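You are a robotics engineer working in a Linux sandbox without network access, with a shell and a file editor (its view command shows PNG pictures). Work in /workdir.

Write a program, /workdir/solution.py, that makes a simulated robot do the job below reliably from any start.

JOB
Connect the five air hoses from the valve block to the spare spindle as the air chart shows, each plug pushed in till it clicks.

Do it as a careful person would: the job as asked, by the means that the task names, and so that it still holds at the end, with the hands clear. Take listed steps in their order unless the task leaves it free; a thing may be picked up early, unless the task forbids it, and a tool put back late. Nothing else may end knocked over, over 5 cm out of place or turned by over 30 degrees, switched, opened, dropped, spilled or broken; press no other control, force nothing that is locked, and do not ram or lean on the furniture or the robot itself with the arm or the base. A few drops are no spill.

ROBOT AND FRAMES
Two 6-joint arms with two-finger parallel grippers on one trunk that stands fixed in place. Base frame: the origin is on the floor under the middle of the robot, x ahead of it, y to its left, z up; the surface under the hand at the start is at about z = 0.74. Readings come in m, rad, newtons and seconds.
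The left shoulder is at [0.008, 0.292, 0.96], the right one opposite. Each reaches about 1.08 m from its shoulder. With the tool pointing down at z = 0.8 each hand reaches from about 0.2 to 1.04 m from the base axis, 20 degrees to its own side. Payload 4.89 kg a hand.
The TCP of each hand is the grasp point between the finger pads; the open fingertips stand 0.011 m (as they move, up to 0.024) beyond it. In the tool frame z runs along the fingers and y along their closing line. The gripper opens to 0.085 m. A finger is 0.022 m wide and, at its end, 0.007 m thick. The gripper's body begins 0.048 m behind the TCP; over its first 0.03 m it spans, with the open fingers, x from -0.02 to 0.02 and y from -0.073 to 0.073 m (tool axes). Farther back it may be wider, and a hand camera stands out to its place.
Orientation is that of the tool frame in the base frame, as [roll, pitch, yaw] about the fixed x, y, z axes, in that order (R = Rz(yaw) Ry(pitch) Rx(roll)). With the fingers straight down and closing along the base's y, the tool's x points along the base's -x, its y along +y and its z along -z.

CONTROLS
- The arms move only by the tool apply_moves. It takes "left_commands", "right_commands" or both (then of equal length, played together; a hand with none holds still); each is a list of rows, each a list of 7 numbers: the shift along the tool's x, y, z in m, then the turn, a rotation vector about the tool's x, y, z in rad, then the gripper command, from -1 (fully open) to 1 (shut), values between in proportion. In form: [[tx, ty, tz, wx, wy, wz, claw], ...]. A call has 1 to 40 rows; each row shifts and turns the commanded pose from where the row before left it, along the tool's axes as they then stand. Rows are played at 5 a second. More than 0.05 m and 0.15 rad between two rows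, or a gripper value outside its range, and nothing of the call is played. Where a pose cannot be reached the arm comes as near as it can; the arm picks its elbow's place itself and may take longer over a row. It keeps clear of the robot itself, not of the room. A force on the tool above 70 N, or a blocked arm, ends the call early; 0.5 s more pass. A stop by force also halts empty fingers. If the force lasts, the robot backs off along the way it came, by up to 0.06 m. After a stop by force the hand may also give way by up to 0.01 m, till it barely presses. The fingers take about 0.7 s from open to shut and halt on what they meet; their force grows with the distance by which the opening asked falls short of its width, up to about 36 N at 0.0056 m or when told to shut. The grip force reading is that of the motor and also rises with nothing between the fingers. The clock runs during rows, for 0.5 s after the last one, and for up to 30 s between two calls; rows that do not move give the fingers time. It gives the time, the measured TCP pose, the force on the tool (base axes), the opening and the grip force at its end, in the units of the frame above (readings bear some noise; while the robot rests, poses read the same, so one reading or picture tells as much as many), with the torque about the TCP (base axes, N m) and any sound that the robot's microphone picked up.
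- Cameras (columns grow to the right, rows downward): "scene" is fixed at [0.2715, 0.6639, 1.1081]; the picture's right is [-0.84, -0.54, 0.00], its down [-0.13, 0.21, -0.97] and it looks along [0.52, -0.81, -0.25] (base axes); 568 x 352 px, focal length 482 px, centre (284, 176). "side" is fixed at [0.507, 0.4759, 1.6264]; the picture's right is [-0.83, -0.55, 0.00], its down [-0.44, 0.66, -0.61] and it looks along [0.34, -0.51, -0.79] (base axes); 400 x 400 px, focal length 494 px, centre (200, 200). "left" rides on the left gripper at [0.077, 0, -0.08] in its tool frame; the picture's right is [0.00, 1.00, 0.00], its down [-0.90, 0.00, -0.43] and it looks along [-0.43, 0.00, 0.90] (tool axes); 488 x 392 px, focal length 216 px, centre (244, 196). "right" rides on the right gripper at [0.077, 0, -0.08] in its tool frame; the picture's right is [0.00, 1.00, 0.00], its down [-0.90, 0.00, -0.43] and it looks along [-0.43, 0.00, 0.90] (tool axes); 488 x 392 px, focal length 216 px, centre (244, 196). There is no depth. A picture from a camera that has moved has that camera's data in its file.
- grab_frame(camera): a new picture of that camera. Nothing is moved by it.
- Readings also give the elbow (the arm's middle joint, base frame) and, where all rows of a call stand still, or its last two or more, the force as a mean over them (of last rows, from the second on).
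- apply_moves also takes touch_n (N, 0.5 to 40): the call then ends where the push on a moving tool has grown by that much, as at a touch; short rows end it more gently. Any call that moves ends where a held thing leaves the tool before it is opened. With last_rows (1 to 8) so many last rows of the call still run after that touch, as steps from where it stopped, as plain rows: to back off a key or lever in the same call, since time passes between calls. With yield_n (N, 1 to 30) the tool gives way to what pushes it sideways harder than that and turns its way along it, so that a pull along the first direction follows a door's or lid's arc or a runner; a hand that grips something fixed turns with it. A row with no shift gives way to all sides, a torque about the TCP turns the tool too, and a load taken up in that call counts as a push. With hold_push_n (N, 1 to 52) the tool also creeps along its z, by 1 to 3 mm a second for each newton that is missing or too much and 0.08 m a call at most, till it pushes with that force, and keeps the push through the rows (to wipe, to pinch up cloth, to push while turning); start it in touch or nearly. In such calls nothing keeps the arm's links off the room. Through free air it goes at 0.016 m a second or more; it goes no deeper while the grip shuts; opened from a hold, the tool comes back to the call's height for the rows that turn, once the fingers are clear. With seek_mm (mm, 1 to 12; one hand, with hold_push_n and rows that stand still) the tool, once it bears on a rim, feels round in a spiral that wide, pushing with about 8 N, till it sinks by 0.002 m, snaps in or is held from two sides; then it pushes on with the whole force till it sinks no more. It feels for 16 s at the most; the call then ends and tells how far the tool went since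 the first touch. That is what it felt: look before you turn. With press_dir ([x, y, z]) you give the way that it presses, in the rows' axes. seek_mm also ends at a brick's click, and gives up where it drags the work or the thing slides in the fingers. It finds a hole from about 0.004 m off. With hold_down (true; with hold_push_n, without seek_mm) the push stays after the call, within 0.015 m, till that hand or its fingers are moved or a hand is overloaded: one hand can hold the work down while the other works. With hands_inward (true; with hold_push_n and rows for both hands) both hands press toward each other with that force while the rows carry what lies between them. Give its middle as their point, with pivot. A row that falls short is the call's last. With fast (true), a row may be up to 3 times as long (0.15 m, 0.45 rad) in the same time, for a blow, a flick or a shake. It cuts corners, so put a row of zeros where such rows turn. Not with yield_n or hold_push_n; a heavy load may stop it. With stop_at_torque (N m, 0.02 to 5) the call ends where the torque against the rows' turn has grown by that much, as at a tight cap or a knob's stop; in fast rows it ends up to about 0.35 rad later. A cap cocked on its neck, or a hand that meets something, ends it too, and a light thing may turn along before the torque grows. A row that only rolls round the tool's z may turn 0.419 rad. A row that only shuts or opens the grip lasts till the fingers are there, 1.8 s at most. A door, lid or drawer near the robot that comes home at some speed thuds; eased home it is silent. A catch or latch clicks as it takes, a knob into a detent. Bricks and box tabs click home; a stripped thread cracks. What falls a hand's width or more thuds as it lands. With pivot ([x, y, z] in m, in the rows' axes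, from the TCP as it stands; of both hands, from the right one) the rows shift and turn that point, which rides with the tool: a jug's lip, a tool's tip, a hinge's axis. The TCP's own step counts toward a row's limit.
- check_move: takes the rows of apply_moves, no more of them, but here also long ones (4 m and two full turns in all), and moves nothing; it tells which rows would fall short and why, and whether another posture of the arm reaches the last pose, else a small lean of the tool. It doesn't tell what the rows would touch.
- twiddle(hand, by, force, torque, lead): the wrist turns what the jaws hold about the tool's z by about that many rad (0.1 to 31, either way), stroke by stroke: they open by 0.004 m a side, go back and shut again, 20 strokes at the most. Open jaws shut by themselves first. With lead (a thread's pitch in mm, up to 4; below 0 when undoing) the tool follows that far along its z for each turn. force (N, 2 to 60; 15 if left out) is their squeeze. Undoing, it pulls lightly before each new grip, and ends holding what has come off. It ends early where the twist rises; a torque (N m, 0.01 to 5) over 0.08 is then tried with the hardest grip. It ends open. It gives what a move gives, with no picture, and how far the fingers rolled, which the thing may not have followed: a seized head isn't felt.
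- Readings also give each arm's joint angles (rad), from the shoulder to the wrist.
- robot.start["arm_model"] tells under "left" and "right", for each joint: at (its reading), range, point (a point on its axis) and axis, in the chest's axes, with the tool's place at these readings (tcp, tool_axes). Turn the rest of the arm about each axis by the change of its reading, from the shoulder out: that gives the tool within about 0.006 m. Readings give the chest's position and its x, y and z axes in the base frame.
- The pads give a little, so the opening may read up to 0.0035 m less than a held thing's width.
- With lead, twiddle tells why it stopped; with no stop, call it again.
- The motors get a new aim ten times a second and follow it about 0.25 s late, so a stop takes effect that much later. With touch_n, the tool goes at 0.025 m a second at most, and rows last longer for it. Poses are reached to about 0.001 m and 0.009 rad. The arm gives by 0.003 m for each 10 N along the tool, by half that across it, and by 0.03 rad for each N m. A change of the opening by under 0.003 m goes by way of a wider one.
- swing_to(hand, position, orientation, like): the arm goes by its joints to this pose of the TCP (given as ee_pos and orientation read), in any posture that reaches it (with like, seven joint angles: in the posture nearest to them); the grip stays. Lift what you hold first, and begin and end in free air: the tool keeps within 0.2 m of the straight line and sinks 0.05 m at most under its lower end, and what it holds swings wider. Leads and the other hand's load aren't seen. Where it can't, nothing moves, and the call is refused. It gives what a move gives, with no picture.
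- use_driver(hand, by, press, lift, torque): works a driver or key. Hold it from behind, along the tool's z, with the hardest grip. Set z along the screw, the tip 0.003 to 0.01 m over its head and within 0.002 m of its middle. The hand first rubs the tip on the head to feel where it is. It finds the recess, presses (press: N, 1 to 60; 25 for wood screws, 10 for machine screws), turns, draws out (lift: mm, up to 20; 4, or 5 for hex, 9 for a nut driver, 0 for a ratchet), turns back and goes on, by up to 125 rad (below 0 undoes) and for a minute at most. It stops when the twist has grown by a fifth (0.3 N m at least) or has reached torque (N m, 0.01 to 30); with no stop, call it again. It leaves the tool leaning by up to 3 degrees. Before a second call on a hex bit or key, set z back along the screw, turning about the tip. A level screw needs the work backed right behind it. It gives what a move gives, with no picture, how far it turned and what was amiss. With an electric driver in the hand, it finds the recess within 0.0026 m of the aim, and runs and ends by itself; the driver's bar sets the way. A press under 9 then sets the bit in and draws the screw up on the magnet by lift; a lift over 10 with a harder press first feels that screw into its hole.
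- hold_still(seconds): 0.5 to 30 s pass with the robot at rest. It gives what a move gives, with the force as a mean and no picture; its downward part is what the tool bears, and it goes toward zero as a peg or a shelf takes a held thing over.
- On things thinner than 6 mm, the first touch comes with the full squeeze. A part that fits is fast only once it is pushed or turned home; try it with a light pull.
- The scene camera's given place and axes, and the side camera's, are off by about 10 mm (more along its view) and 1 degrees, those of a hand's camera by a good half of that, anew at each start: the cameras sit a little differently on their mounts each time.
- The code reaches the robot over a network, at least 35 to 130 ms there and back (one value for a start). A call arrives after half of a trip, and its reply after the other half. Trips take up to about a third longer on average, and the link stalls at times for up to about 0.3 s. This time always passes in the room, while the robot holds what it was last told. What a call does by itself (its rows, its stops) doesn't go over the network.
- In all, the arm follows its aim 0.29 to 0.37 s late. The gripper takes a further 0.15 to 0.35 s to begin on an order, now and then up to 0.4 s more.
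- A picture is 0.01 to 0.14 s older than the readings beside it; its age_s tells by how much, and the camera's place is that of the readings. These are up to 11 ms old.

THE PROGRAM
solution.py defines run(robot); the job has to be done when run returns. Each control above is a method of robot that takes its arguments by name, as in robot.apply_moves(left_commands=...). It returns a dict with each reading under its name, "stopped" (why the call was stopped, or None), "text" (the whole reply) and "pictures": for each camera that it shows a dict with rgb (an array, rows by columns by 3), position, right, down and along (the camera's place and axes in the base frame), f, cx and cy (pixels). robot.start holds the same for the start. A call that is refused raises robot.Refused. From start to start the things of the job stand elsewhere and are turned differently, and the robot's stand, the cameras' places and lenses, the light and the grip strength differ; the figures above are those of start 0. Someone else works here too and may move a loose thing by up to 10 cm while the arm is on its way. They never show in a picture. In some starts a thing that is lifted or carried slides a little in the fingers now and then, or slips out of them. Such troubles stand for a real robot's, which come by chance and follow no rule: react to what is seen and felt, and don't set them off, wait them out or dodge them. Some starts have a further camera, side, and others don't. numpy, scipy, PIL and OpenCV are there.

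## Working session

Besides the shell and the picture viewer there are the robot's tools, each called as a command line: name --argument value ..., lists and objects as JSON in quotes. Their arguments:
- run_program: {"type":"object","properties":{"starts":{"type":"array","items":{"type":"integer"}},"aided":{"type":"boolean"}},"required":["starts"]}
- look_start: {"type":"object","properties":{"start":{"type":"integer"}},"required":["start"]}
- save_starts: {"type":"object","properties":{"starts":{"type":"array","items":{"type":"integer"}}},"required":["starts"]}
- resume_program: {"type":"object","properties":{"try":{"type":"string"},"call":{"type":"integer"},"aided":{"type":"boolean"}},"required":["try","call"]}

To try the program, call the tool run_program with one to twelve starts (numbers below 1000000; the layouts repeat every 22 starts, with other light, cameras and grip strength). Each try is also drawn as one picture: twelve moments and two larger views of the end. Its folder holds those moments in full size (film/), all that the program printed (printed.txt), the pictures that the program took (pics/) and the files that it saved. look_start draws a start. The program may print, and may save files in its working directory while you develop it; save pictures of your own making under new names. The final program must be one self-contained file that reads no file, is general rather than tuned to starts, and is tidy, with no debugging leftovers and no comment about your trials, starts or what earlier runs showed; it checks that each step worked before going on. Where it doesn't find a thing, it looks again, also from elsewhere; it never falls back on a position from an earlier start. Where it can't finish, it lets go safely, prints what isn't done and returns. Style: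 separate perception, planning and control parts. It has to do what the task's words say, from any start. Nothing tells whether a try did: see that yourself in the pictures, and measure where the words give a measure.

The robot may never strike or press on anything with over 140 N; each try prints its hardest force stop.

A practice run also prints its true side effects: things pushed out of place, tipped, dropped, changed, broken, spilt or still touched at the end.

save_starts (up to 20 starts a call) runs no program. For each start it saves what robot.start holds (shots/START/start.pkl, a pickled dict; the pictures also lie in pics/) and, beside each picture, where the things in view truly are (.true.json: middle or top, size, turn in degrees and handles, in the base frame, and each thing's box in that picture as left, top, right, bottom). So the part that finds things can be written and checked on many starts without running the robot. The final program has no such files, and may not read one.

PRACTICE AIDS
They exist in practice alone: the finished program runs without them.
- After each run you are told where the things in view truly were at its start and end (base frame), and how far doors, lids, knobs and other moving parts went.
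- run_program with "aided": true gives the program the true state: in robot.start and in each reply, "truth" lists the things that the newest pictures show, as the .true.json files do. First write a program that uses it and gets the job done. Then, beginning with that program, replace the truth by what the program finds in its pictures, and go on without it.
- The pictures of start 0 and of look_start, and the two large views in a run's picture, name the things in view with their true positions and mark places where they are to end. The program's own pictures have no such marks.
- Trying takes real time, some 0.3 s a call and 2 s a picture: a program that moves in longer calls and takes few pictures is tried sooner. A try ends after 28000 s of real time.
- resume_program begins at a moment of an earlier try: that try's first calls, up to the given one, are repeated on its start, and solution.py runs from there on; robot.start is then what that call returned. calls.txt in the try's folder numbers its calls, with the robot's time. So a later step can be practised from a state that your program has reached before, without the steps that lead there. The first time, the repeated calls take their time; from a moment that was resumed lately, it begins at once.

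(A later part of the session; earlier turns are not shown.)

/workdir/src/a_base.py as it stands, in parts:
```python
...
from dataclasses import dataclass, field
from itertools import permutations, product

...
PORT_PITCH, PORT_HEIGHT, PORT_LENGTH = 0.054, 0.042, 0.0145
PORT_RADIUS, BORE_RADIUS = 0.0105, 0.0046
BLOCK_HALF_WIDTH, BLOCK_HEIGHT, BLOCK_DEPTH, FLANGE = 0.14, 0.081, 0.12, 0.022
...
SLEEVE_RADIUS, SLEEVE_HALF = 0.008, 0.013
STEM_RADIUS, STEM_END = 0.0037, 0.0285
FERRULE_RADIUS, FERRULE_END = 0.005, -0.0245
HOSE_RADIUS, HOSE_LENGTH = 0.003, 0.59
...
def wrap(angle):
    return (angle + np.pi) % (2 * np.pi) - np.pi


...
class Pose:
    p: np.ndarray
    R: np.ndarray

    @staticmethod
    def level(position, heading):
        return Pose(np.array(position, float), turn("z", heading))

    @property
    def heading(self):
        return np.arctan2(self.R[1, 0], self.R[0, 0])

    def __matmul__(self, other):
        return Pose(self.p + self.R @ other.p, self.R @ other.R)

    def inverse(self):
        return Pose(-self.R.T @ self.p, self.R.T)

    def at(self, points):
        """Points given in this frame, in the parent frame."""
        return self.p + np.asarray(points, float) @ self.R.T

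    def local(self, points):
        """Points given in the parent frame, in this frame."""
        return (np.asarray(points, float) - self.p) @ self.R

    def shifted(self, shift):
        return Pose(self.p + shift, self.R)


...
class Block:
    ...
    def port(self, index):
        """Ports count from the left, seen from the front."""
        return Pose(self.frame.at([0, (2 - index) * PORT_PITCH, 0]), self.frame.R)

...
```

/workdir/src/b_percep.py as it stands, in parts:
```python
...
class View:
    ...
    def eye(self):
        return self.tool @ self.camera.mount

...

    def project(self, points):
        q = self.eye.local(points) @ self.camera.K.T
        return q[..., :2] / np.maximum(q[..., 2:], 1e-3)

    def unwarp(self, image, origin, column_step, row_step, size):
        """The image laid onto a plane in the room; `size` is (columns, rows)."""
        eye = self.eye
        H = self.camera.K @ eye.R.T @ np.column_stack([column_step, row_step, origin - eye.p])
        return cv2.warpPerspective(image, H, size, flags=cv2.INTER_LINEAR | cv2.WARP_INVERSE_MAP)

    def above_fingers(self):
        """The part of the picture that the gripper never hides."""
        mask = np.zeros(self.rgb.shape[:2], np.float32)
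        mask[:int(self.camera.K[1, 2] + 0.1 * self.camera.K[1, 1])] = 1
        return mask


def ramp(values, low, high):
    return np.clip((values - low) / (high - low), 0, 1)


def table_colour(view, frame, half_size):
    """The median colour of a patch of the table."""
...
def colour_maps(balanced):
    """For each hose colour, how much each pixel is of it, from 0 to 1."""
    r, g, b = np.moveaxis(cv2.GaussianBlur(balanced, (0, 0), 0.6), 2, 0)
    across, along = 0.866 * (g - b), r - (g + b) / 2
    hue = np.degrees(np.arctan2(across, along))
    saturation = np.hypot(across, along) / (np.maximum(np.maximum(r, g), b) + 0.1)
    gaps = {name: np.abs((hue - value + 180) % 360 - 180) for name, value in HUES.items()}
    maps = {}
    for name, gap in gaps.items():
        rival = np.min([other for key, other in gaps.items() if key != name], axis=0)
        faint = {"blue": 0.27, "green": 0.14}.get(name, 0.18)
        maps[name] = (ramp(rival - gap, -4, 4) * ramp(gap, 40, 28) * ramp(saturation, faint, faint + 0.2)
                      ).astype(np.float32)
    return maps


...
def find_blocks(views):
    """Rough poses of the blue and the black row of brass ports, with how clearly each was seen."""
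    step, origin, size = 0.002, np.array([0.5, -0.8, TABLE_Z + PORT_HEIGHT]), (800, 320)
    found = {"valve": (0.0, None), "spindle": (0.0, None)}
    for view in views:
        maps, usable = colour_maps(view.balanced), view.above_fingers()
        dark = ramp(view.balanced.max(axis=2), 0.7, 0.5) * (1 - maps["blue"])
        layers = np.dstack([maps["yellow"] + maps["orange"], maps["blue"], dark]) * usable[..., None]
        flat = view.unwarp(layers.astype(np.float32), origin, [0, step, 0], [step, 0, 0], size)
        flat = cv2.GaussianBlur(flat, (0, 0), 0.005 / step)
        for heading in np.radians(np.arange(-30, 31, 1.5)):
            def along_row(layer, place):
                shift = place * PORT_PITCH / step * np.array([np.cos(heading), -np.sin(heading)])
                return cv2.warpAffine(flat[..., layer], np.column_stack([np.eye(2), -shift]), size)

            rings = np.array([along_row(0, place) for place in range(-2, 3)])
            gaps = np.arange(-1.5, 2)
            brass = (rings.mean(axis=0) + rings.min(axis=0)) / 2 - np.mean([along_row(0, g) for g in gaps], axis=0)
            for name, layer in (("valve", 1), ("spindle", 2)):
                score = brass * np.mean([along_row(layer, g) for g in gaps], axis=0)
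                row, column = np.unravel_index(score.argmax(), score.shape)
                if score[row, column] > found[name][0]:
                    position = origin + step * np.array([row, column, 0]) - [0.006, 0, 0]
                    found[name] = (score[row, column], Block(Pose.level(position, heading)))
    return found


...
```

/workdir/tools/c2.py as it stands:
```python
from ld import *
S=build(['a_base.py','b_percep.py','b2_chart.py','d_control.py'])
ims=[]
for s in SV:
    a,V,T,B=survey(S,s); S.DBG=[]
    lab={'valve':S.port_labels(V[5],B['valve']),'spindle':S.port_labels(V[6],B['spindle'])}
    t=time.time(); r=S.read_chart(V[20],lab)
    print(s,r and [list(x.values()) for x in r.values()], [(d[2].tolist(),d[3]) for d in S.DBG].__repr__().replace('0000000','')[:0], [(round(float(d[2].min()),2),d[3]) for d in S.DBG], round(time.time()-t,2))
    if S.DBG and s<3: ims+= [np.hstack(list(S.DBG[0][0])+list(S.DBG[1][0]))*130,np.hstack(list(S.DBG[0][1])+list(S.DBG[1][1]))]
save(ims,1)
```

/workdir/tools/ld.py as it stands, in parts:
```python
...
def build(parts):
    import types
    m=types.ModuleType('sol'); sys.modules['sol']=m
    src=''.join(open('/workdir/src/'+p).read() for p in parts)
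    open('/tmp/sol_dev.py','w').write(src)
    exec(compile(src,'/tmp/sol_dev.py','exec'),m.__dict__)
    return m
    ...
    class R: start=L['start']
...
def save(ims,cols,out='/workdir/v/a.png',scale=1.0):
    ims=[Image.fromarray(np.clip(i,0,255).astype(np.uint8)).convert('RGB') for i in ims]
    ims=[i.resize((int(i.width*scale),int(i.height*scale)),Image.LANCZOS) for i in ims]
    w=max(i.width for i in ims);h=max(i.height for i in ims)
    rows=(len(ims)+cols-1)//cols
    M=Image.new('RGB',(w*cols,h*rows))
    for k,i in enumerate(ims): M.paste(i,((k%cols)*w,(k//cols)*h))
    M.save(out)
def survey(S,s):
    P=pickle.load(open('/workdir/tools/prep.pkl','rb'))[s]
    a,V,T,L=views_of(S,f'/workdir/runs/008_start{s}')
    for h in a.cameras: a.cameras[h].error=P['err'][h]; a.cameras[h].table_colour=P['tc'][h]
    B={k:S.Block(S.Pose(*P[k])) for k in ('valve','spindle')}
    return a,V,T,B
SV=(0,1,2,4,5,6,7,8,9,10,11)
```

View /workdir/v/a.png

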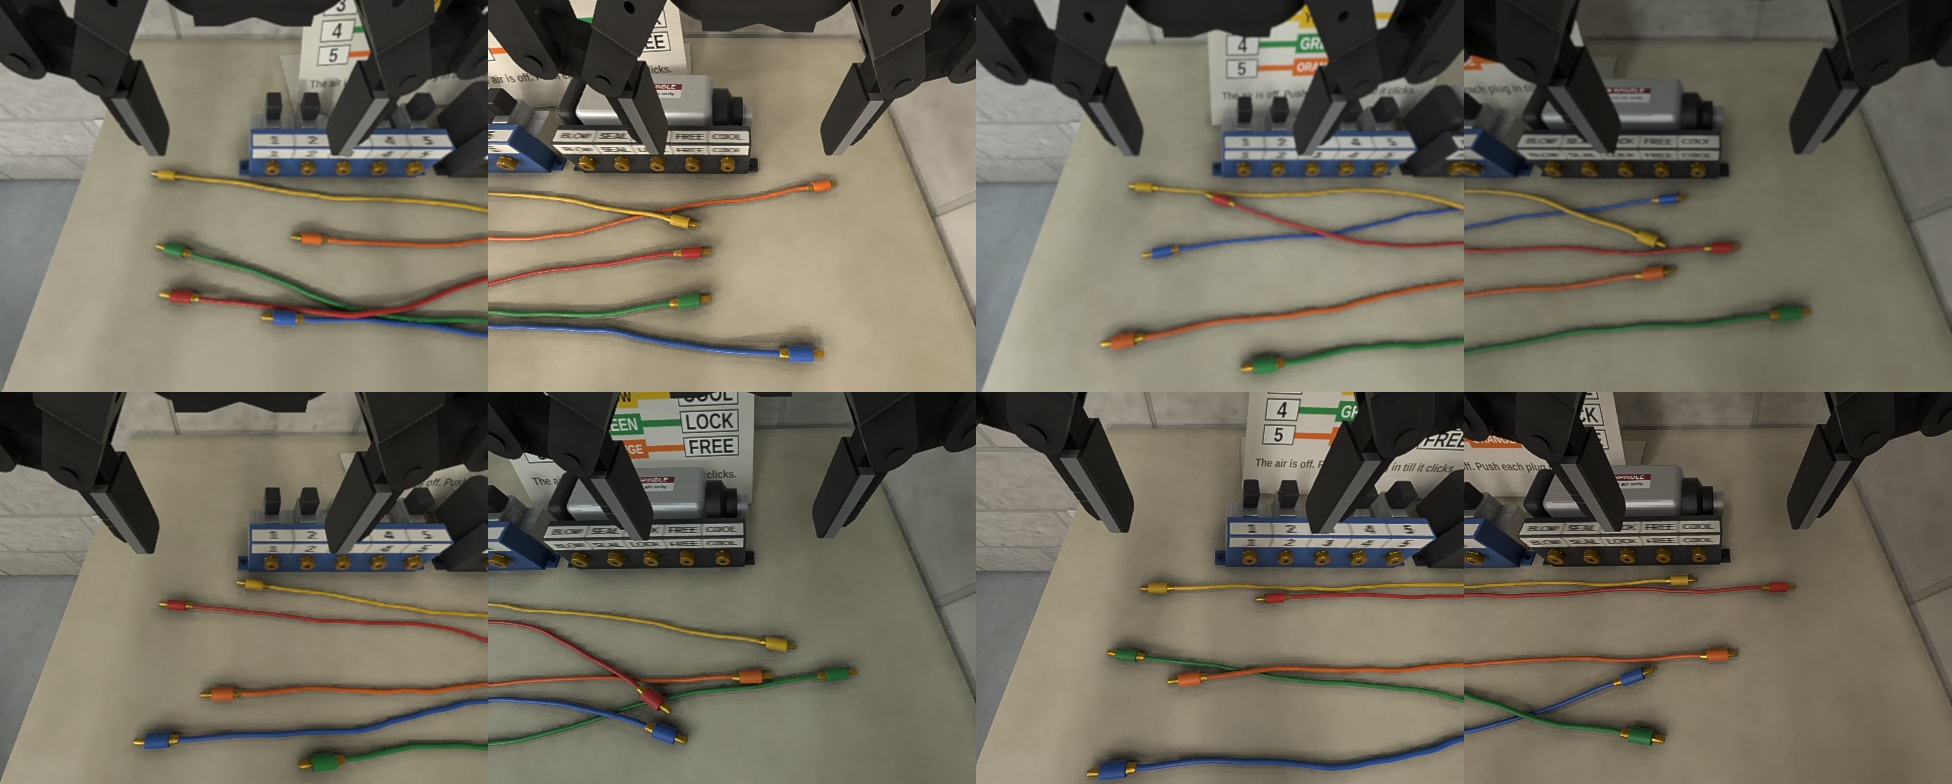

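```bash
cd /workdir && sed -i '/if S.DBG and s<3/d; /^save(ims,1)/d' tools/c2.py && python3 tools/c2.py; python3 - <<'EOF'
import pickle
s=pickle.load(open('/workdir/shots/0/start.pkl','rb'))
print([k for k in s]); 
m=s['arm_model']['left']
print(type(m), m.keys() if hasattr(m,'keys') else '')
for k,v in m.items():
    if isinstance(v,list) and isinstance(v[0],dict):
        for j in v: print(j)
    else: print(k,v)
print({k:v for k,v in s.items() if 'chest' in k})
EOF
```

```text
0 [[0, 1, 2, 3, 4], [1, 0, 4, 2, 3]]  [(0.85, 0.37), (0.75, 0.41)] 1.01
1 None  [(0.92, 0.02), (0.69, 0.43)] 1.04
2 [[0, 1, 2, 3, 4], [1, 0, 4, 2, 3]]  [(0.85, 0.47), (0.83, 0.5)] 0.95
4 [[0, 1, 2, 3, 4], [1, 0, 4, 2, 3]]  [(0.83, 0.37), (0.81, 0.52)] 1.13
5 [[0, 1, 2, 3, 4], [1, 0, 4, 2, 3]]  [(0.85, 0.42), (0.81, 0.48)] 1.09
6 [[0, 1, 2, 3, 4], [1, 0, 4, 2, 3]]  [(0.84, 0.42), (0.78, 0.5)] 1.0
7 [[0, 1, 2, 3, 4], [1, 0, 4, 2, 3]]  [(0.86, 0.46), (0.82, 0.55)] 1.02
8 [[0, 1, 2, 3, 4], [1, 0, 4, 2, 3]]  [(0.85, 0.36), (0.78, 0.42)] 0.97
9 [[0, 1, 2, 3, 4], [1, 0, 4, 2, 3]]  [(0.83, 0.36), (0.8, 0.47)] 0.93
10 [[0, 1, 2, 3, 4], [1, 0, 4, 2, 3]]  [(0.86, 0.34), (0.78, 0.49)] 1.02
11 [[0, 1, 2, 3, 4], [1, 0, 4, 2, 3]]  [(0.85, 0.37), (0.82, 0.49)] 1.25
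['stopped', 'text', 'time_s', 'left_ee_pos', 'left_orientation', 'left_wrist_force', 'left_wrist_torque', 'left_width', 'left_grip_force', 'left_joint angles', 'left_elbow', 'right_ee_pos', 'right_orientation', 'right_wrist_force', 'right_wrist_torque', 'right_width', 'right_grip_force', 'right_joint angles', 'right_elbow', 'chest position', 'chest axes', 'pictures', 'arm_model']
<class 'dict'> dict_keys(['at', 'range', 'point', 'axis', 'slides', 'tcp', 'tool_axes'])
at [0.38467, 0.24557, 0.0, 1.50866, 1.75423, 1.57062, 0.38467]
range [[-2.96706, 2.96706], [-1.65806, 1.95477], [0.0, 0.0], [0.03491, 2.86234], [-1.15192, 4.76475], [-2.96706, 2.96706], [-3.05433, 3.05433]]
point [[0.06, 0.42, 0.0], [0.0082, 0.2921, 0.0], [0.0082, 0.2921, 0.0], [0.1531, 0.3747, 0.4123], [0.5104, 0.2301, 0.3408], [0.4627, 0.1124, 0.3408], [0.5554, 0.0748, 0.2408]]
axis [[0.0, 0.0, -1.0], [0.3753, 0.9269, 0.0], [0.0, 0.0, 0.0], [0.3753, 0.9269, 0.0], [-0.3753, -0.9269, 0.0], [0.9269, -0.3753, 0.0], [0.0001, 0.0002, 1.0]]
slides [False, False, False, False, False, False, False]
tcp [0.5554, 0.0748, 0.0987]
tool_axes [[-1.0, 0.0, 0.0001], [0.0, 1.0, -0.0002], [-0.0001, -0.0002, -1.0]]
{'chest position': [0.0002, -0.0002, 0.96], 'chest axes': [[1.0, 0.0, 0.0], [0.0, 1.0, 0.0], [0.0, 0.0, 1.0]]}
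```

```bash
cd /workdir && cat > src/b3_plugs.py <<'EOF'
# ======================================================================================
# Perception: plugs and hoses
# ======================================================================================

class Ground:
    """The colours of a view laid onto a level plane around a frame, with the blocks blanked out."""

    def __init__(self, view, blocks, frame, half_size, step):
        self.frame, self.step = frame, step
        self.half = np.round(np.array(half_size) / step).astype(int)
        clear = np.ones(view.rgb.shape[:2], np.float32)
        for block in blocks:
            for outline in block.outlines:
                if view.eye.local(outline)[:, 2].min() > 0.01:
                    cv2.fillConvexPoly(clear, cv2.convexHull(np.round(view.project(outline)).astype(np.int32)), 0)

        def flat(image):
            return view.unwarp(image * clear, self.point(0, 0), frame.R[:, 0] * step, frame.R[:, 1] * step,
                               tuple(2 * self.half + 1))

        self.seen = flat(1)
        self.layers = {colour: flat(layer) for colour, layer in view.colours.items()}
        self.brass = self.layers["yellow"] + self.layers["orange"]
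        self.cluttered = np.minimum(sum(self.layers.values()), 1)

    def point(self, row, column):
        return self.frame.at([(column - self.half[0]) * self.step, (row - self.half[1]) * self.step, 0])

    def sample(self, layer, points):
        q = self.frame.local(points)[..., :2] / self.step + self.half
        return ndimage.map_coordinates(layer, [q[..., 1], q[..., 0]], order=1)


def plug_kernels(heading, step):
    """Filters for the layers of a plug's own colour and of brass; a plug in full view gives about 1."""
    reach = int(0.046 / step)
    v, u = step * np.mgrid[-reach:reach + 1, -reach:reach + 1]
    x, y = u * np.cos(heading) + v * np.sin(heading), v * np.cos(heading) - u * np.sin(heading)

    def box(start, end, half_width):
        return ramp(np.minimum(np.minimum(x - start, end - x), half_width - np.abs(y)), -step, step)

    def mean_of(area):
        return (area / area.sum()).astype(np.float32)

    sleeve = box(-SLEEVE_HALF, SLEEVE_HALF, SLEEVE_RADIUS)
    around = box(-SLEEVE_HALF - 0.006, SLEEVE_HALF + 0.006, SLEEVE_RADIUS + 0.005) - np.maximum(sleeve, box(-1, 1, 0.006))
    metal = box(SLEEVE_HALF, STEM_END, STEM_RADIUS) + box(FERRULE_END, -SLEEVE_HALF, FERRULE_RADIUS)
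    hose = mean_of(box(-0.044, -0.032, HOSE_RADIUS)) - mean_of(box(0.032, 0.044, HOSE_RADIUS))
    return 0.7 * (mean_of(sleeve) - mean_of(np.maximum(around, 0))) + 0.15 * hose, 0.15 * mean_of(metal)


def match_plugs(ground, colour, headings):
    """The best places for a plug of this colour, as (score, pose); x points from the sleeve's middle to the tip."""
    scores = []
    for heading in headings:
        own, metal = plug_kernels(heading, ground.step)
        scores.append(cv2.filter2D(ground.layers[colour], -1, own, borderType=cv2.BORDER_CONSTANT)
                      + cv2.filter2D(ground.brass, -1, metal, borderType=cv2.BORDER_CONSTANT))
    best, which = np.max(scores, axis=0), np.argmax(scores, axis=0)
    tops = (best == ndimage.maximum_filter(best, int(0.05 / ground.step))) & (best > 0.3)
    found = [(best[r, c], Pose.level(ground.point(r, c), ground.frame.heading + headings[which[r, c]]))
             for r, c in zip(*np.nonzero(tops))]
    return sorted(found, key=lambda match: -match[0])


def refine_plug(view, blocks, colour, plug, search):
    """The score and pose of the plug within `search` of where it is thought to be."""
    for step, margin, headings in ((0.0015, search, np.radians(np.arange(0, 360, 10))),
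                                   (0.0005, 0.003, np.radians(np.arange(-10, 11, 2)))):
        found = match_plugs(Ground(view, blocks, plug, [0.046 + margin] * 2, step), colour, headings)
        if not found:
            return 0.0, plug
        score, plug = found[0]
    return score, plug


EOF
python3 - <<'EOF'
s=open('/workdir/src/a_base.py').read()
s=s.replace('''    @property
    def corners(self):
        return self.frame.at([[x, y, z - PORT_HEIGHT] for x in (PORT_LENGTH, BLOCK_DEPTH)
                              for y in (-BLOCK_HALF_WIDTH, BLOCK_HALF_WIDTH) for z in (0, BLOCK_HEIGHT)])
''','''    @property
    def outlines(self):
        """The corners of boxes around the body, its foot and each port."""
        def box(x0, y, half_width, z0, z1):
            return self.frame.at(list(product((x0, BLOCK_DEPTH), (y - half_width, y + half_width), (z0, z1))))

        foot, rim = -PORT_HEIGHT, PORT_RADIUS + 0.001
        return [box(PORT_LENGTH - 0.002, 0, BLOCK_HALF_WIDTH + 0.002, foot, foot + BLOCK_HEIGHT),
                box(PORT_LENGTH - 0.002, 0, BLOCK_HALF_WIDTH + FLANGE + 0.002, foot, foot + 0.008),
                *(box(-0.001, place * PORT_PITCH, rim, -rim, rim) for place in range(-2, 3))]
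''').replace("from itertools","from functools import cached_property\nfrom itertools")
open('/workdir/src/a_base.py','w').write(s)
s=open('/workdir/src/b_percep.py').read()
s=s.replace('''    def project(self, points):''','''    @cached_property
    def colours(self):
        return colour_maps(self.balanced)

    def project(self, points):''').replace("maps, usable = colour_maps(view.balanced), view.above_fingers()","maps, usable = view.colours, view.above_fingers()")
open('/workdir/src/b_percep.py','w').write(s)
EOF
cat > tools/c5.py <<'EOF'
from ld import *
S=build(['a_base.py','b_percep.py','b2_chart.py','b3_plugs.py','d_control.py'])
np.set_printoptions(precision=1,suppress=True,linewidth=200)
E=[];FP=[]
for s in SV:
    a,V,T,B=survey(S,s)
    for i,sg in ((24,1),(23,-1)):
        v=V[i]; t0=time.time()
        g=S.Ground(v,B.values(),S.Pose.level([0.75,v.eye.p[1],0.748],0),(0.25,0.42),0.002)
        for c in S.HUES:
            f=S.match_plugs(g,c,np.radians(np.arange(0,360,15)))
            tr=[t for t in T[i] if t['name']==c+' hose plug']; ends=[t for t in T[i] if t['name']==c+' air hose'][0]['corners']
            t=max(tr,key=lambda t:sg*t['centre'][1]); p=np.array(t['centre']); e=min(ends,key=lambda e:np.linalg.norm(np.array(e)-p)); h=np.arctan2(*(p-e)[1::-1])
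            ok=[m for m in f if np.linalg.norm(m[1].p-p)<0.02]
            FP+=[(round(float(m[0]),2),s,i,c,m[1].p.round(3).tolist()) for m in f if min(np.linalg.norm(m[1].p-x['centre']) for x in tr)>0.02]
            if not ok: print('MISS',s,i,c,p,v.project(p)); continue
            sc,pl=S.refine_plug(v,B.values(),c,ok[0][1],0.005)
            d=S.Pose.level(p,h).local(pl.p)*1e3; dh=np.degrees(S.wrap(pl.heading-h))
            E.append([ok[0][0],sc,d[0],d[1],dh])
            if ok[0][0]<0.65 or abs(dh)>8 or abs(d[1])>2 or abs(d[0]+2)>2.5: print(s,i,c,np.array(E[-1])*[100,100,1,1,1],p*1e3,t['tilt'])
print(time.time()-t0); E=np.array(E)*[100,100,1,1,1]; print(E.mean(0),E.std(0),E.min(0)); print(sorted(FP)[::-1][:8])
EOF
python3 tools/c5.py
```

```text
1 24 blue [63.4 76.8 -2.1 -0.6 -0.5] [759. 269. 748.] 90
1 23 blue [63.7 77.8 -2.6 -0.2 -0.8] [ 850. -368.  748.] 90
4 23 red [76.5 87.3 -5.1 -1.1 -0.2] [ 692. -229.  754.] 94
5.2357892990112305
[75.  86.1 -2.2 -0.  -0.4] [4.3 3.3 1.  0.6 1.3] [63.4 76.8 -5.1 -1.5 -3.2]
[(0.67, 1, 24, 'yellow', [0.84, -0.191, 0.748]), (0.66, 2, 24, 'yellow', [0.838, -0.126, 0.748]), (0.65, 8, 24, 'yellow', [0.83, -0.138, 0.748]), (0.65, 0, 24, 'yellow', [0.832, -0.22, 0.748]), (0.62, 11, 24, 'yellow', [0.856, -0.072, 0.748]), (0.62, 8, 24, 'yellow', [0.852, 0.046, 0.748]), (0.61, 0, 24, 'yellow', [0.848, -0.012, 0.748]), (0.6, 8, 24, 'yellow', [0.846, -0.066, 0.748])]
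```

```bash
cd /workdir && python3 - <<'EOF'
s=open('/workdir/src/b3_plugs.py').read()
s=s.replace('''    hose = mean_of(box(-0.044, -0.032, HOSE_RADIUS)) - mean_of(box(0.032, 0.044, HOSE_RADIUS))
    return 0.7 * (mean_of(sleeve) - mean_of(np.maximum(around, 0))) + 0.15 * hose, 0.15 * mean_of(metal)
''','''    flanks = sleeve - box(-SLEEVE_HALF, SLEEVE_HALF, HOSE_RADIUS) * 0.7
    behind, ahead = box(-0.044, -0.032, HOSE_RADIUS), box(0.034, 0.042, 0.01)
    own = 0.75 * (mean_of(flanks) - mean_of(np.maximum(around, 0))) + 0.12 * mean_of(behind) - 0.5 * mean_of(ahead)
    return own, 0.13 * mean_of(metal)
''')
open('/workdir/src/b3_plugs.py','w').write(s)
EOF
python3 tools/c5.py
```

```text
0 24 yellow [64.6 76.3 -2.8  0.1 -0.9] [890. 266. 748.] 90
1 24 blue [62.3 75.1 -2.  -0.1 -0.5] [759. 269. 748.] 90
1 23 blue [64.9 78.4 -2.6 -0.2 -0.8] [ 850. -368.  748.] 90
4 23 red [76.  87.  -5.1 -1.1 -0.2] [ 692. -229.  754.] 94
3.658290147781372
[74.  85.3 -2.1 -0.  -0.3] [4.  3.5 0.9 0.6 1.3] [62.3 75.1 -5.1 -1.5 -3.2]
[(0.57, 1, 24, 'yellow', [0.84, -0.191, 0.748]), (0.55, 2, 24, 'yellow', [0.836, -0.132, 0.748]), (0.55, 0, 24, 'yellow', [0.832, -0.216, 0.748]), (0.54, 8, 24, 'yellow', [0.83, -0.136, 0.748]), (0.5, 11, 24, 'yellow', [0.854, -0.07, 0.748]), (0.5, 5, 24, 'yellow', [0.76, 0.118, 0.748]), (0.49, 0, 23, 'orange', [0.82, -0.379, 0.748]), (0.47, 8, 23, 'yellow', [0.846, -0.006, 0.748])]
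```

```bash
cd /workdir && cat > tools/c6.py <<'EOF'
from ld import *
S=build(['a_base.py','b_percep.py','b2_chart.py','b3_plugs.py','d_control.py'])
COL=dict(red=(255,0,0),orange=(255,128,0),yellow=(255,255,0),green=(0,255,0),blue=(0,80,255))
ims=[]
for s,i in ((1,24),(5,24),(0,23)):
    a,V,T,B=survey(S,s); v=V[i]
    g=S.Ground(v,B.values(),S.Pose.level([0.75,v.eye.p[1],0.748],0),(0.2,0.42),0.001)
    ims.append((sum(g.layers[c][...,None]*np.array(COL[c]) for c in COL)+40*g.seen[...,None]).transpose(1,0,2)[::-1,::-1])
    ims.append(v.unwarp(v.rgb,g.point(0,0),[.001,0,0],[0,.001,0],tuple(2*g.half+1)).transpose(1,0,2)[::-1,::-1])
save(ims,2)
EOF
python3 tools/c6.py
```

```text
(no output)
```

View /workdir/v/a.png

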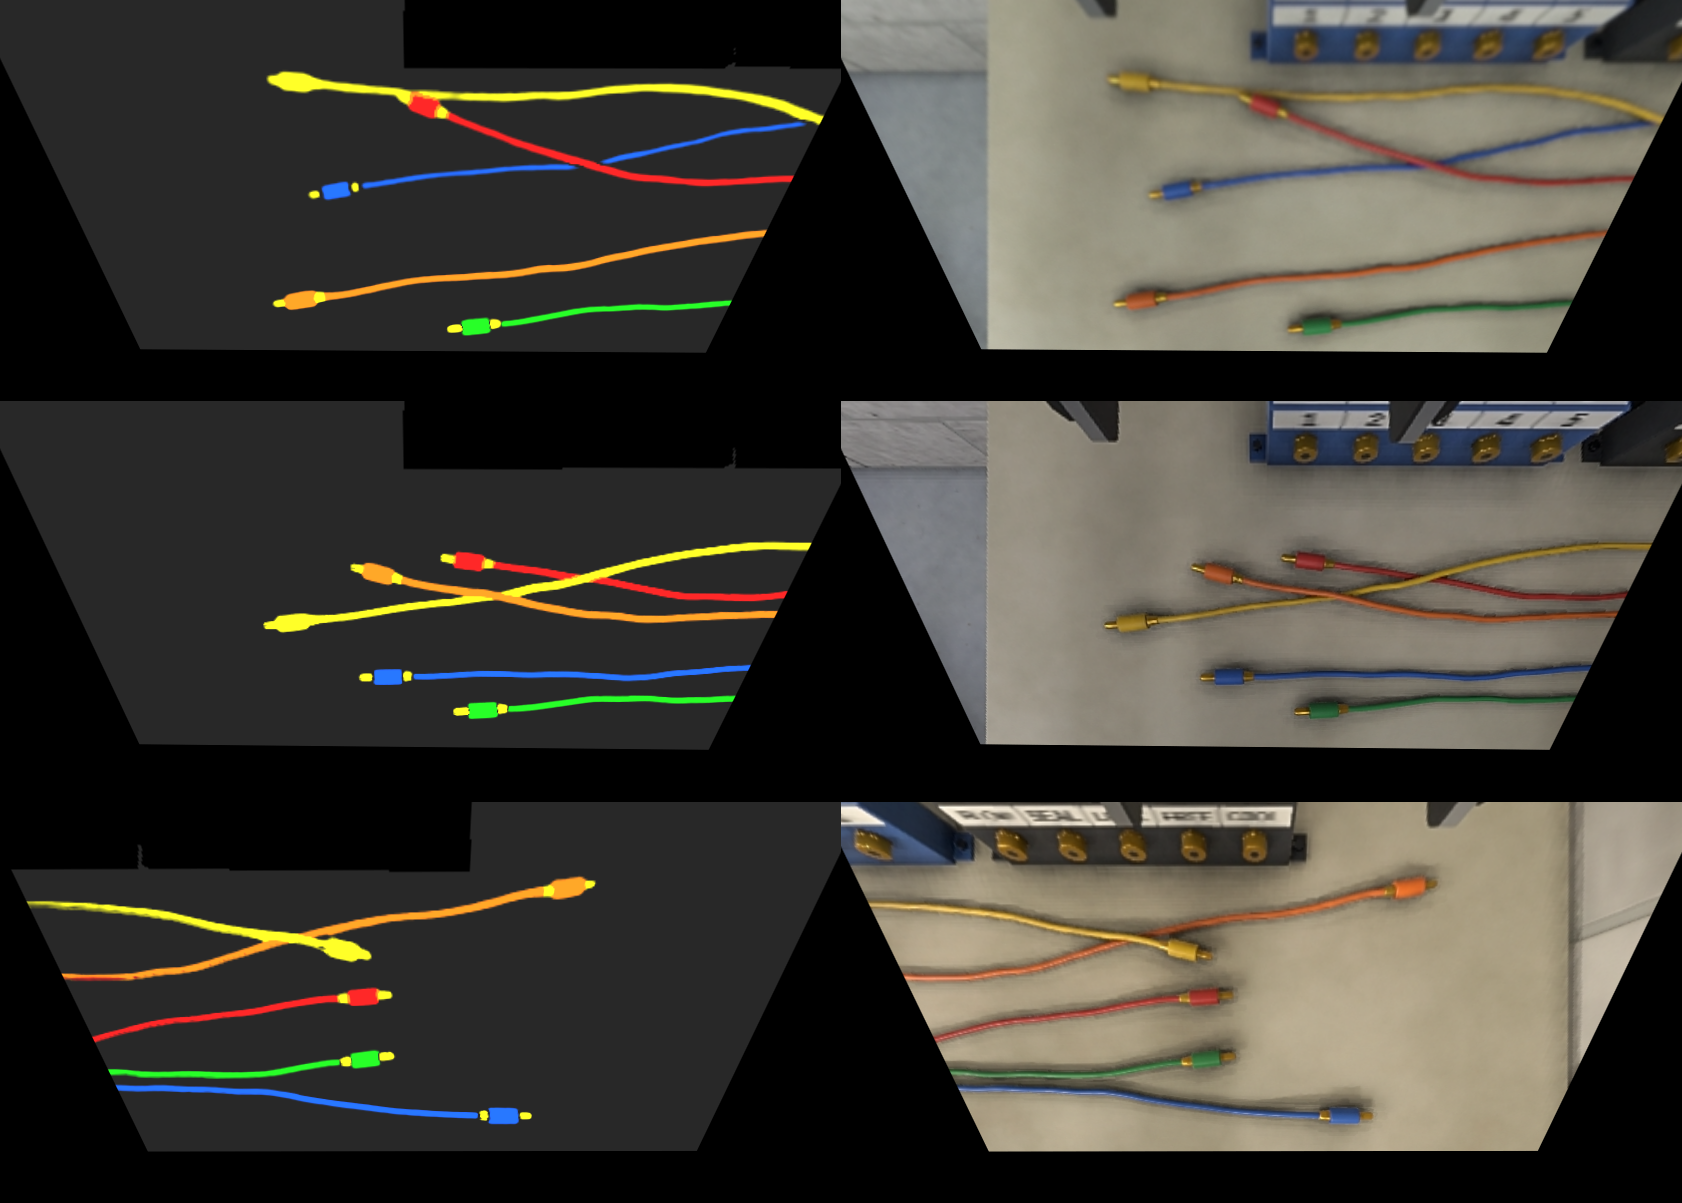

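```bash
cd /workdir && sed -i 's/faint = {"blue": 0.27, "green": 0.14}.get(name, 0.18)/faint = {"yellow": 0.28, "green": 0.13}.get(name, 0.21)/' src/b_percep.py && python3 tools/c5.py && python3 tools/c2.py | cut -c1-80 && python3 - <<'EOF'
import json,glob,numpy as np
for s in range(22):
    t=json.load(open(glob.glob(f'/workdir/shots/{s}/pics/*scene.true.json')[0])) if glob.glob(f'/workdir/shots/{s}/pics/*scene.true.json') else None
    if s==0: print(glob.glob('/workdir/shots/0/**',recursive=True))
EOF
```

```text
0 24 yellow [64.4 79.  -2.8 -0.   0.1] [890. 266. 748.] 90
1 24 blue [64.8 78.4 -2.  -0.1 -0.5] [759. 269. 748.] 90
1 23 blue [63.4 76.4 -2.6 -0.2 -0.8] [ 850. -368.  748.] 90
4 23 red [74.  85.3 -5.1 -1.1 -0.2] [ 692. -229.  754.] 94
5.8792946338653564
[72.8 84.3 -2.1 -0.  -0.4] [3.8 2.9 0.9 0.6 1.4] [63.4 76.  -5.1 -1.5 -3.7]
[(0.5, 2, 24, 'yellow', [0.836, -0.128, 0.748]), (0.46, 5, 24, 'yellow', [0.76, 0.118, 0.748]), (0.46, 0, 23, 'orange', [0.82, -0.379, 0.748]), (0.45, 8, 24, 'yellow', [0.828, -0.138, 0.748]), (0.45, 0, 24, 'yellow', [0.832, -0.212, 0.748]), (0.43, 8, 24, 'orange', [0.846, -0.012, 0.748]), (0.42, 8, 24, 'orange', [0.852, -0.104, 0.748]), (0.42, 8, 23, 'orange', [0.848, -0.104, 0.748])]
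0 [[0, 1, 2, 3, 4], [1, 0, 4, 2, 3]]  [(0.85, 0.38), (0.75, 0.44)] 0.64
1 None  [(0.81, 0.01), (0.7, 0.41)] 0.52
2 [[0, 1, 2, 3, 4], [1, 0, 4, 2, 3]]  [(0.86, 0.47), (0.81, 0.52)] 0.57
4 [[0, 1, 2, 3, 4], [1, 0, 4, 2, 3]]  [(0.85, 0.35), (0.78, 0.52)] 0.77
5 [[0, 1, 2, 3, 4], [1, 0, 4, 2, 3]]  [(0.85, 0.43), (0.8, 0.43)] 0.56
6 [[0, 1, 2, 3, 4], [1, 0, 4, 2, 3]]  [(0.85, 0.38), (0.8, 0.49)] 0.55
7 [[0, 1, 2, 3, 4], [1, 0, 4, 2, 3]]  [(0.87, 0.44), (0.83, 0.48)] 0.53
8 [[0, 1, 2, 3, 4], [1, 0, 4, 2, 3]]  [(0.87, 0.35), (0.79, 0.41)] 0.57
9 [[0, 1, 2, 3, 4], [1, 0, 4, 2, 3]]  [(0.86, 0.4), (0.8, 0.39)] 0.56
10 [[0, 1, 2, 3, 4], [1, 0, 4, 2, 3]]  [(0.86, 0.34), (0.79, 0.49)] 0.61
11 [[0, 1, 2, 3, 4], [1, 0, 4, 2, 3]]  [(0.87, 0.39), (0.84, 0.47)] 0.62
['/workdir/shots/0/', '/workdir/shots/0/start.pkl', '/workdir/shots/0/pics', '/workdir/shots/0/pics/000_scene.png', '/workdir/shots/0/pics/000_left.json', '/workdir/shots/0/pics/000_left.png', '/workdir/shots/0/pics/000_side.true.json', '/workdir/shots/0/pics/000_scene.json', '/workdir/shots/0/pics/000_scene.true.json', '/workdir/shots/0/pics/000_right.true.json', '/workdir/shots/0/pics/000_right.png', '/workdir/shots/0/pics/000_left.true.json', '/workdir/shots/0/pics/000_side.json', '/workdir/shots/0/pics/000_right.json', '/workdir/shots/0/pics/000_side.png']
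```

```bash
cd /workdir && cat > tools/c7.py <<'EOF'
from ld import *
S=build(['a_base.py','b_percep.py','b2_chart.py','b3_plugs.py','d_control.py'])
ims=[]
for s in (0,6):
    a,V,T,B=survey(S,s); v=V[3]
    o=B['spindle'].frame.p
    im=v.unwarp(v.rgb,np.array([1.25,o[1]+0.1,0.74]),[0,-.0015,0],[-.0015,0,0],(560,560)).copy()
    for k in range(9):
        cv2.line(im,(int(k*100/1.5),0),(int(k*100/1.5),560),(0,255,0),1); cv2.line(im,(0,int((50+k*100)/1.5)),(560,int((50+k*100)/1.5)),(0,255,0),1)
    ims+=[im,np.array(Image.open(f'shots/{s}/pics/000_scene.png'))[...,:3],np.array(Image.open(f'runs/008_start{s}/film/'+sorted(__import__('os').listdir(f'runs/008_start{s}/film'))[-3]).convert('RGB').resize((640,480)))]
    print(o, a.state['right_ee_pos'],a.state['right_elbow'])
save(ims,3)
EOF
python3 tools/c7.py; ls runs/008_start6/film
```

```text
[ 0.87587729 -0.35493624  0.78188006] [0.7735, -0.4766, 0.9796] [0.2781, -0.471, 1.3226]
[ 0.87525922 -0.15483738  0.78195248] [0.7729, -0.2754, 0.9854] [0.2938, -0.4086, 1.3139]
00_0s.png
01_0s.png
02_8s.png
03_8s.png
04_13s.png
05_13s.png
06_18s.png
07_18s.png
08_24s.png
09_24s.png
10_27s.png
11_27s.png
```

View /workdir/v/a.png

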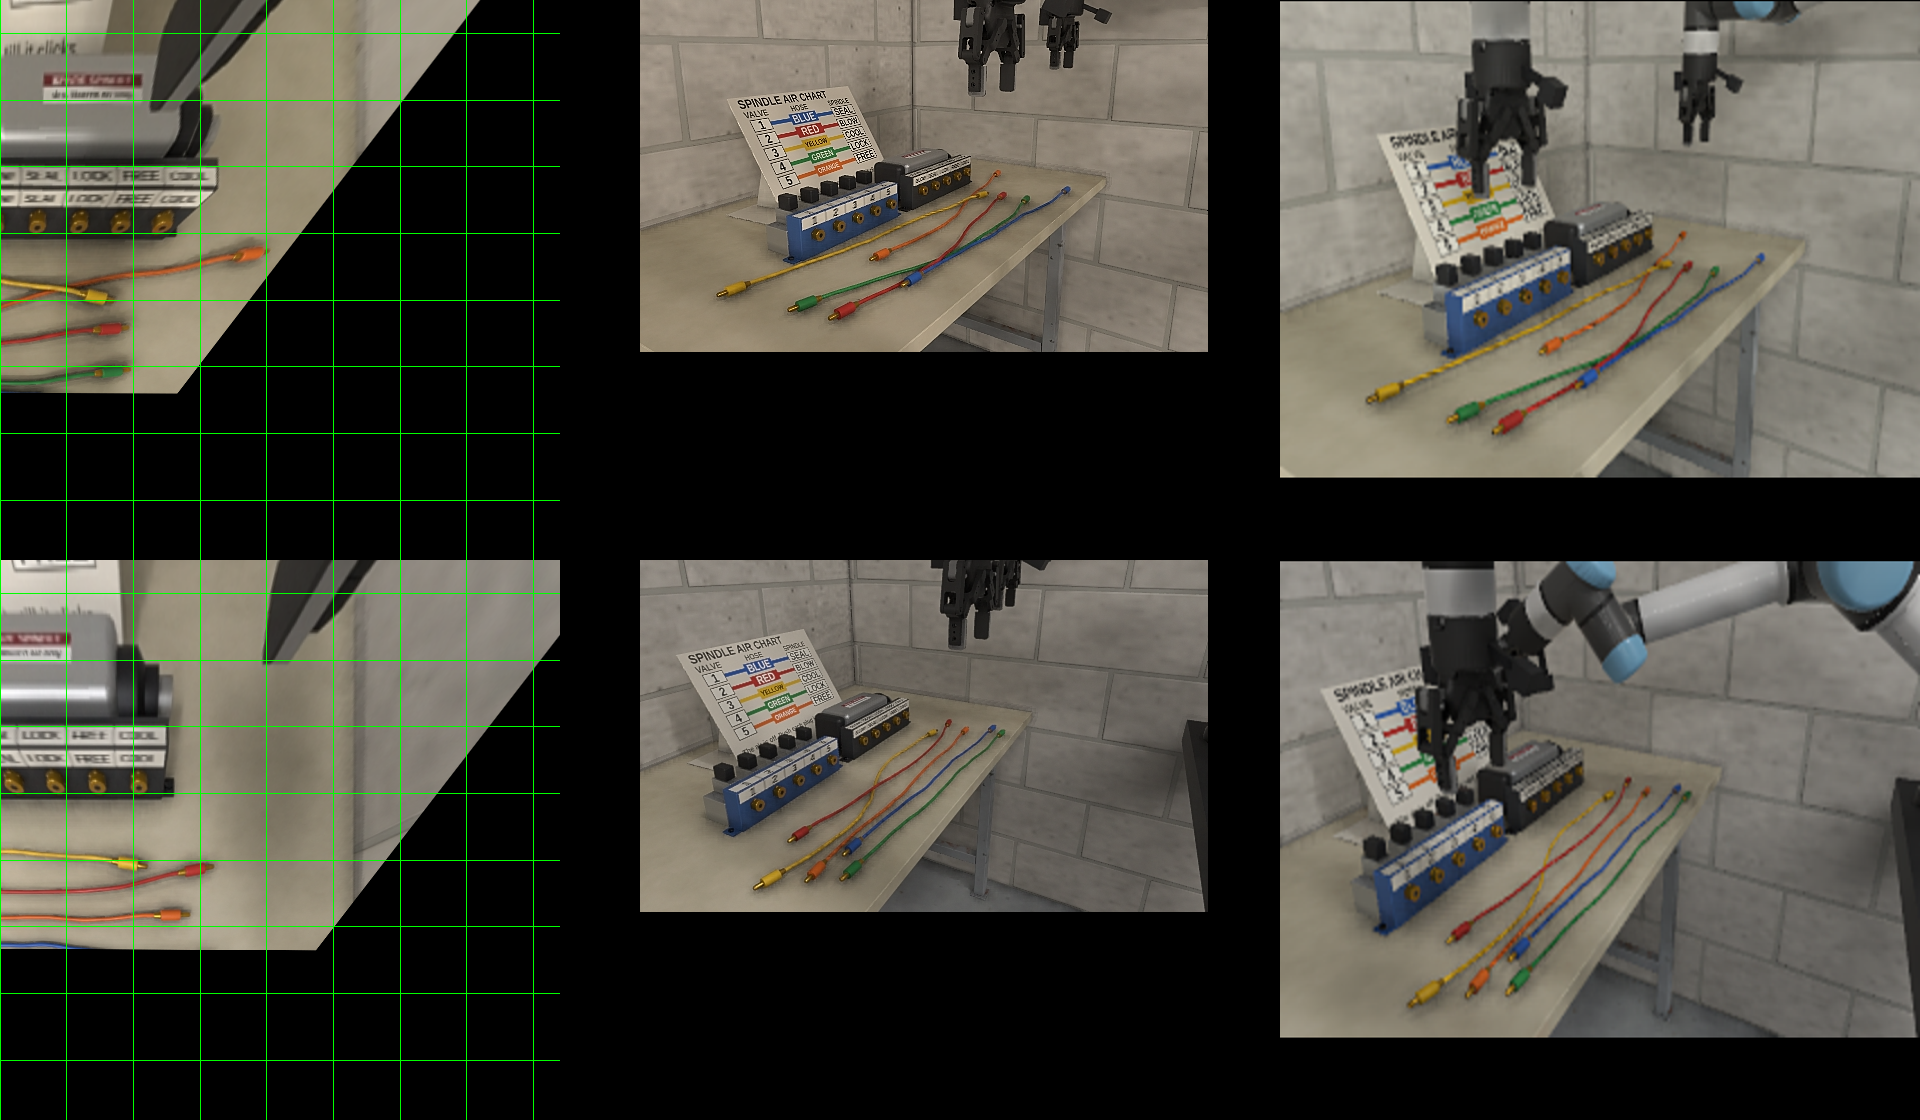

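```bash
cd /workdir && cat > tools/c8.py <<'EOF'
from ld import *
S=build(['a_base.py','b_percep.py','b2_chart.py','b3_plugs.py','d_control.py'])
ims=[]
for s in (6,11,0):
    a,V,T,B=survey(S,s); o=B['spindle'].frame.p
    vs=[V[i] for i in (3,6,9,12,15,18,23,20)]
    res=[]
    for dy in np.arange(0.40,0.56,0.01):
        F=[];M=[]
        for v in vs:
            g=v.rgb.mean(2); ok=(g>0.45*v.camera.table_colour.mean()).astype(np.float32)
            P=np.array([1.3,o[1]-dy,1.05]); 
            uu,ww=np.meshgrid(np.arange(300),np.arange(100)); pts=P+uu[...,None]*[-.003,0,0]+ww[...,None]*[0,0,-.003]
            front=v.eye.local(pts)[...,2]>0.02
            f=v.unwarp(g,P,[-.003,0,0],[0,0,-.003],(300,100)); m=cv2.erode((v.unwarp(ok,P,[-.003,0,0],[0,0,-.003],(300,100))*front).astype(np.float32),np.ones((15,15)))>0.99
            F.append(cv2.GaussianBlur(f,(0,0),1.5)-cv2.GaussianBlur(f,(0,0),4)); M.append(m)
            if abs(dy-0.44)<1e-6 and s==6: ims.append(f*front)
        c=[(np.corrcoef(F[i][M[i]&M[j]],F[j][M[i]&M[j]])[0,1]) for i in range(8) for j in range(i) if (M[i]&M[j]).sum()>800]
        res.append((round(float(dy),2),round(float(np.mean(c)),2) if c else None,len(c)))
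    print(s,res)
    # near table edge
    v=V[23]
save(ims,3,scale=2)
EOF
python3 tools/c8.py
```

```text
6 [(0.4, 0.29, 5), (0.41, 0.24, 6), (0.42, 0.66, 6), (0.43, 0.67, 6), (0.44, 0.81, 6), (0.45, 0.92, 6), (0.46, 0.8, 6), (0.47, 0.62, 6), (0.48, 0.5, 6), (0.49, 0.49, 6), (0.5, 0.38, 7), (0.51, 0.3, 7), (0.52, 0.16, 6), (0.53, 0.09, 6), (0.54, 0.09, 6), (0.55, 0.16, 6), (0.56, 0.21, 6)]
11 [(0.4, 0.17, 7), (0.41, 0.59, 7), (0.42, 0.67, 7), (0.43, 0.75, 7), (0.44, 0.9, 7), (0.45, 0.85, 7), (0.46, 0.64, 7), (0.47, 0.42, 7), (0.48, 0.3, 7), (0.49, 0.26, 7), (0.5, 0.18, 6), (0.51, 0.1, 6), (0.52, 0.05, 6), (0.53, 0.02, 6), (0.54, 0.02, 6), (0.55, 0.04, 4), (0.56, 0.23, 3)]
0 [(0.4, 0.33, 6), (0.41, 0.5, 6), (0.42, 0.59, 6), (0.43, 0.71, 6), (0.44, 0.78, 6), (0.45, 0.89, 6), (0.46, 0.92, 6), (0.47, 0.86, 6), (0.48, 0.69, 6), (0.49, 0.59, 6), (0.5, 0.61, 3), (0.51, 0.52, 3), (0.52, 0.44, 3), (0.53, 0.48, 2), (0.54, 0.4, 2), (0.55, 0.31, 2), (0.56, 0.23, 2)]
```

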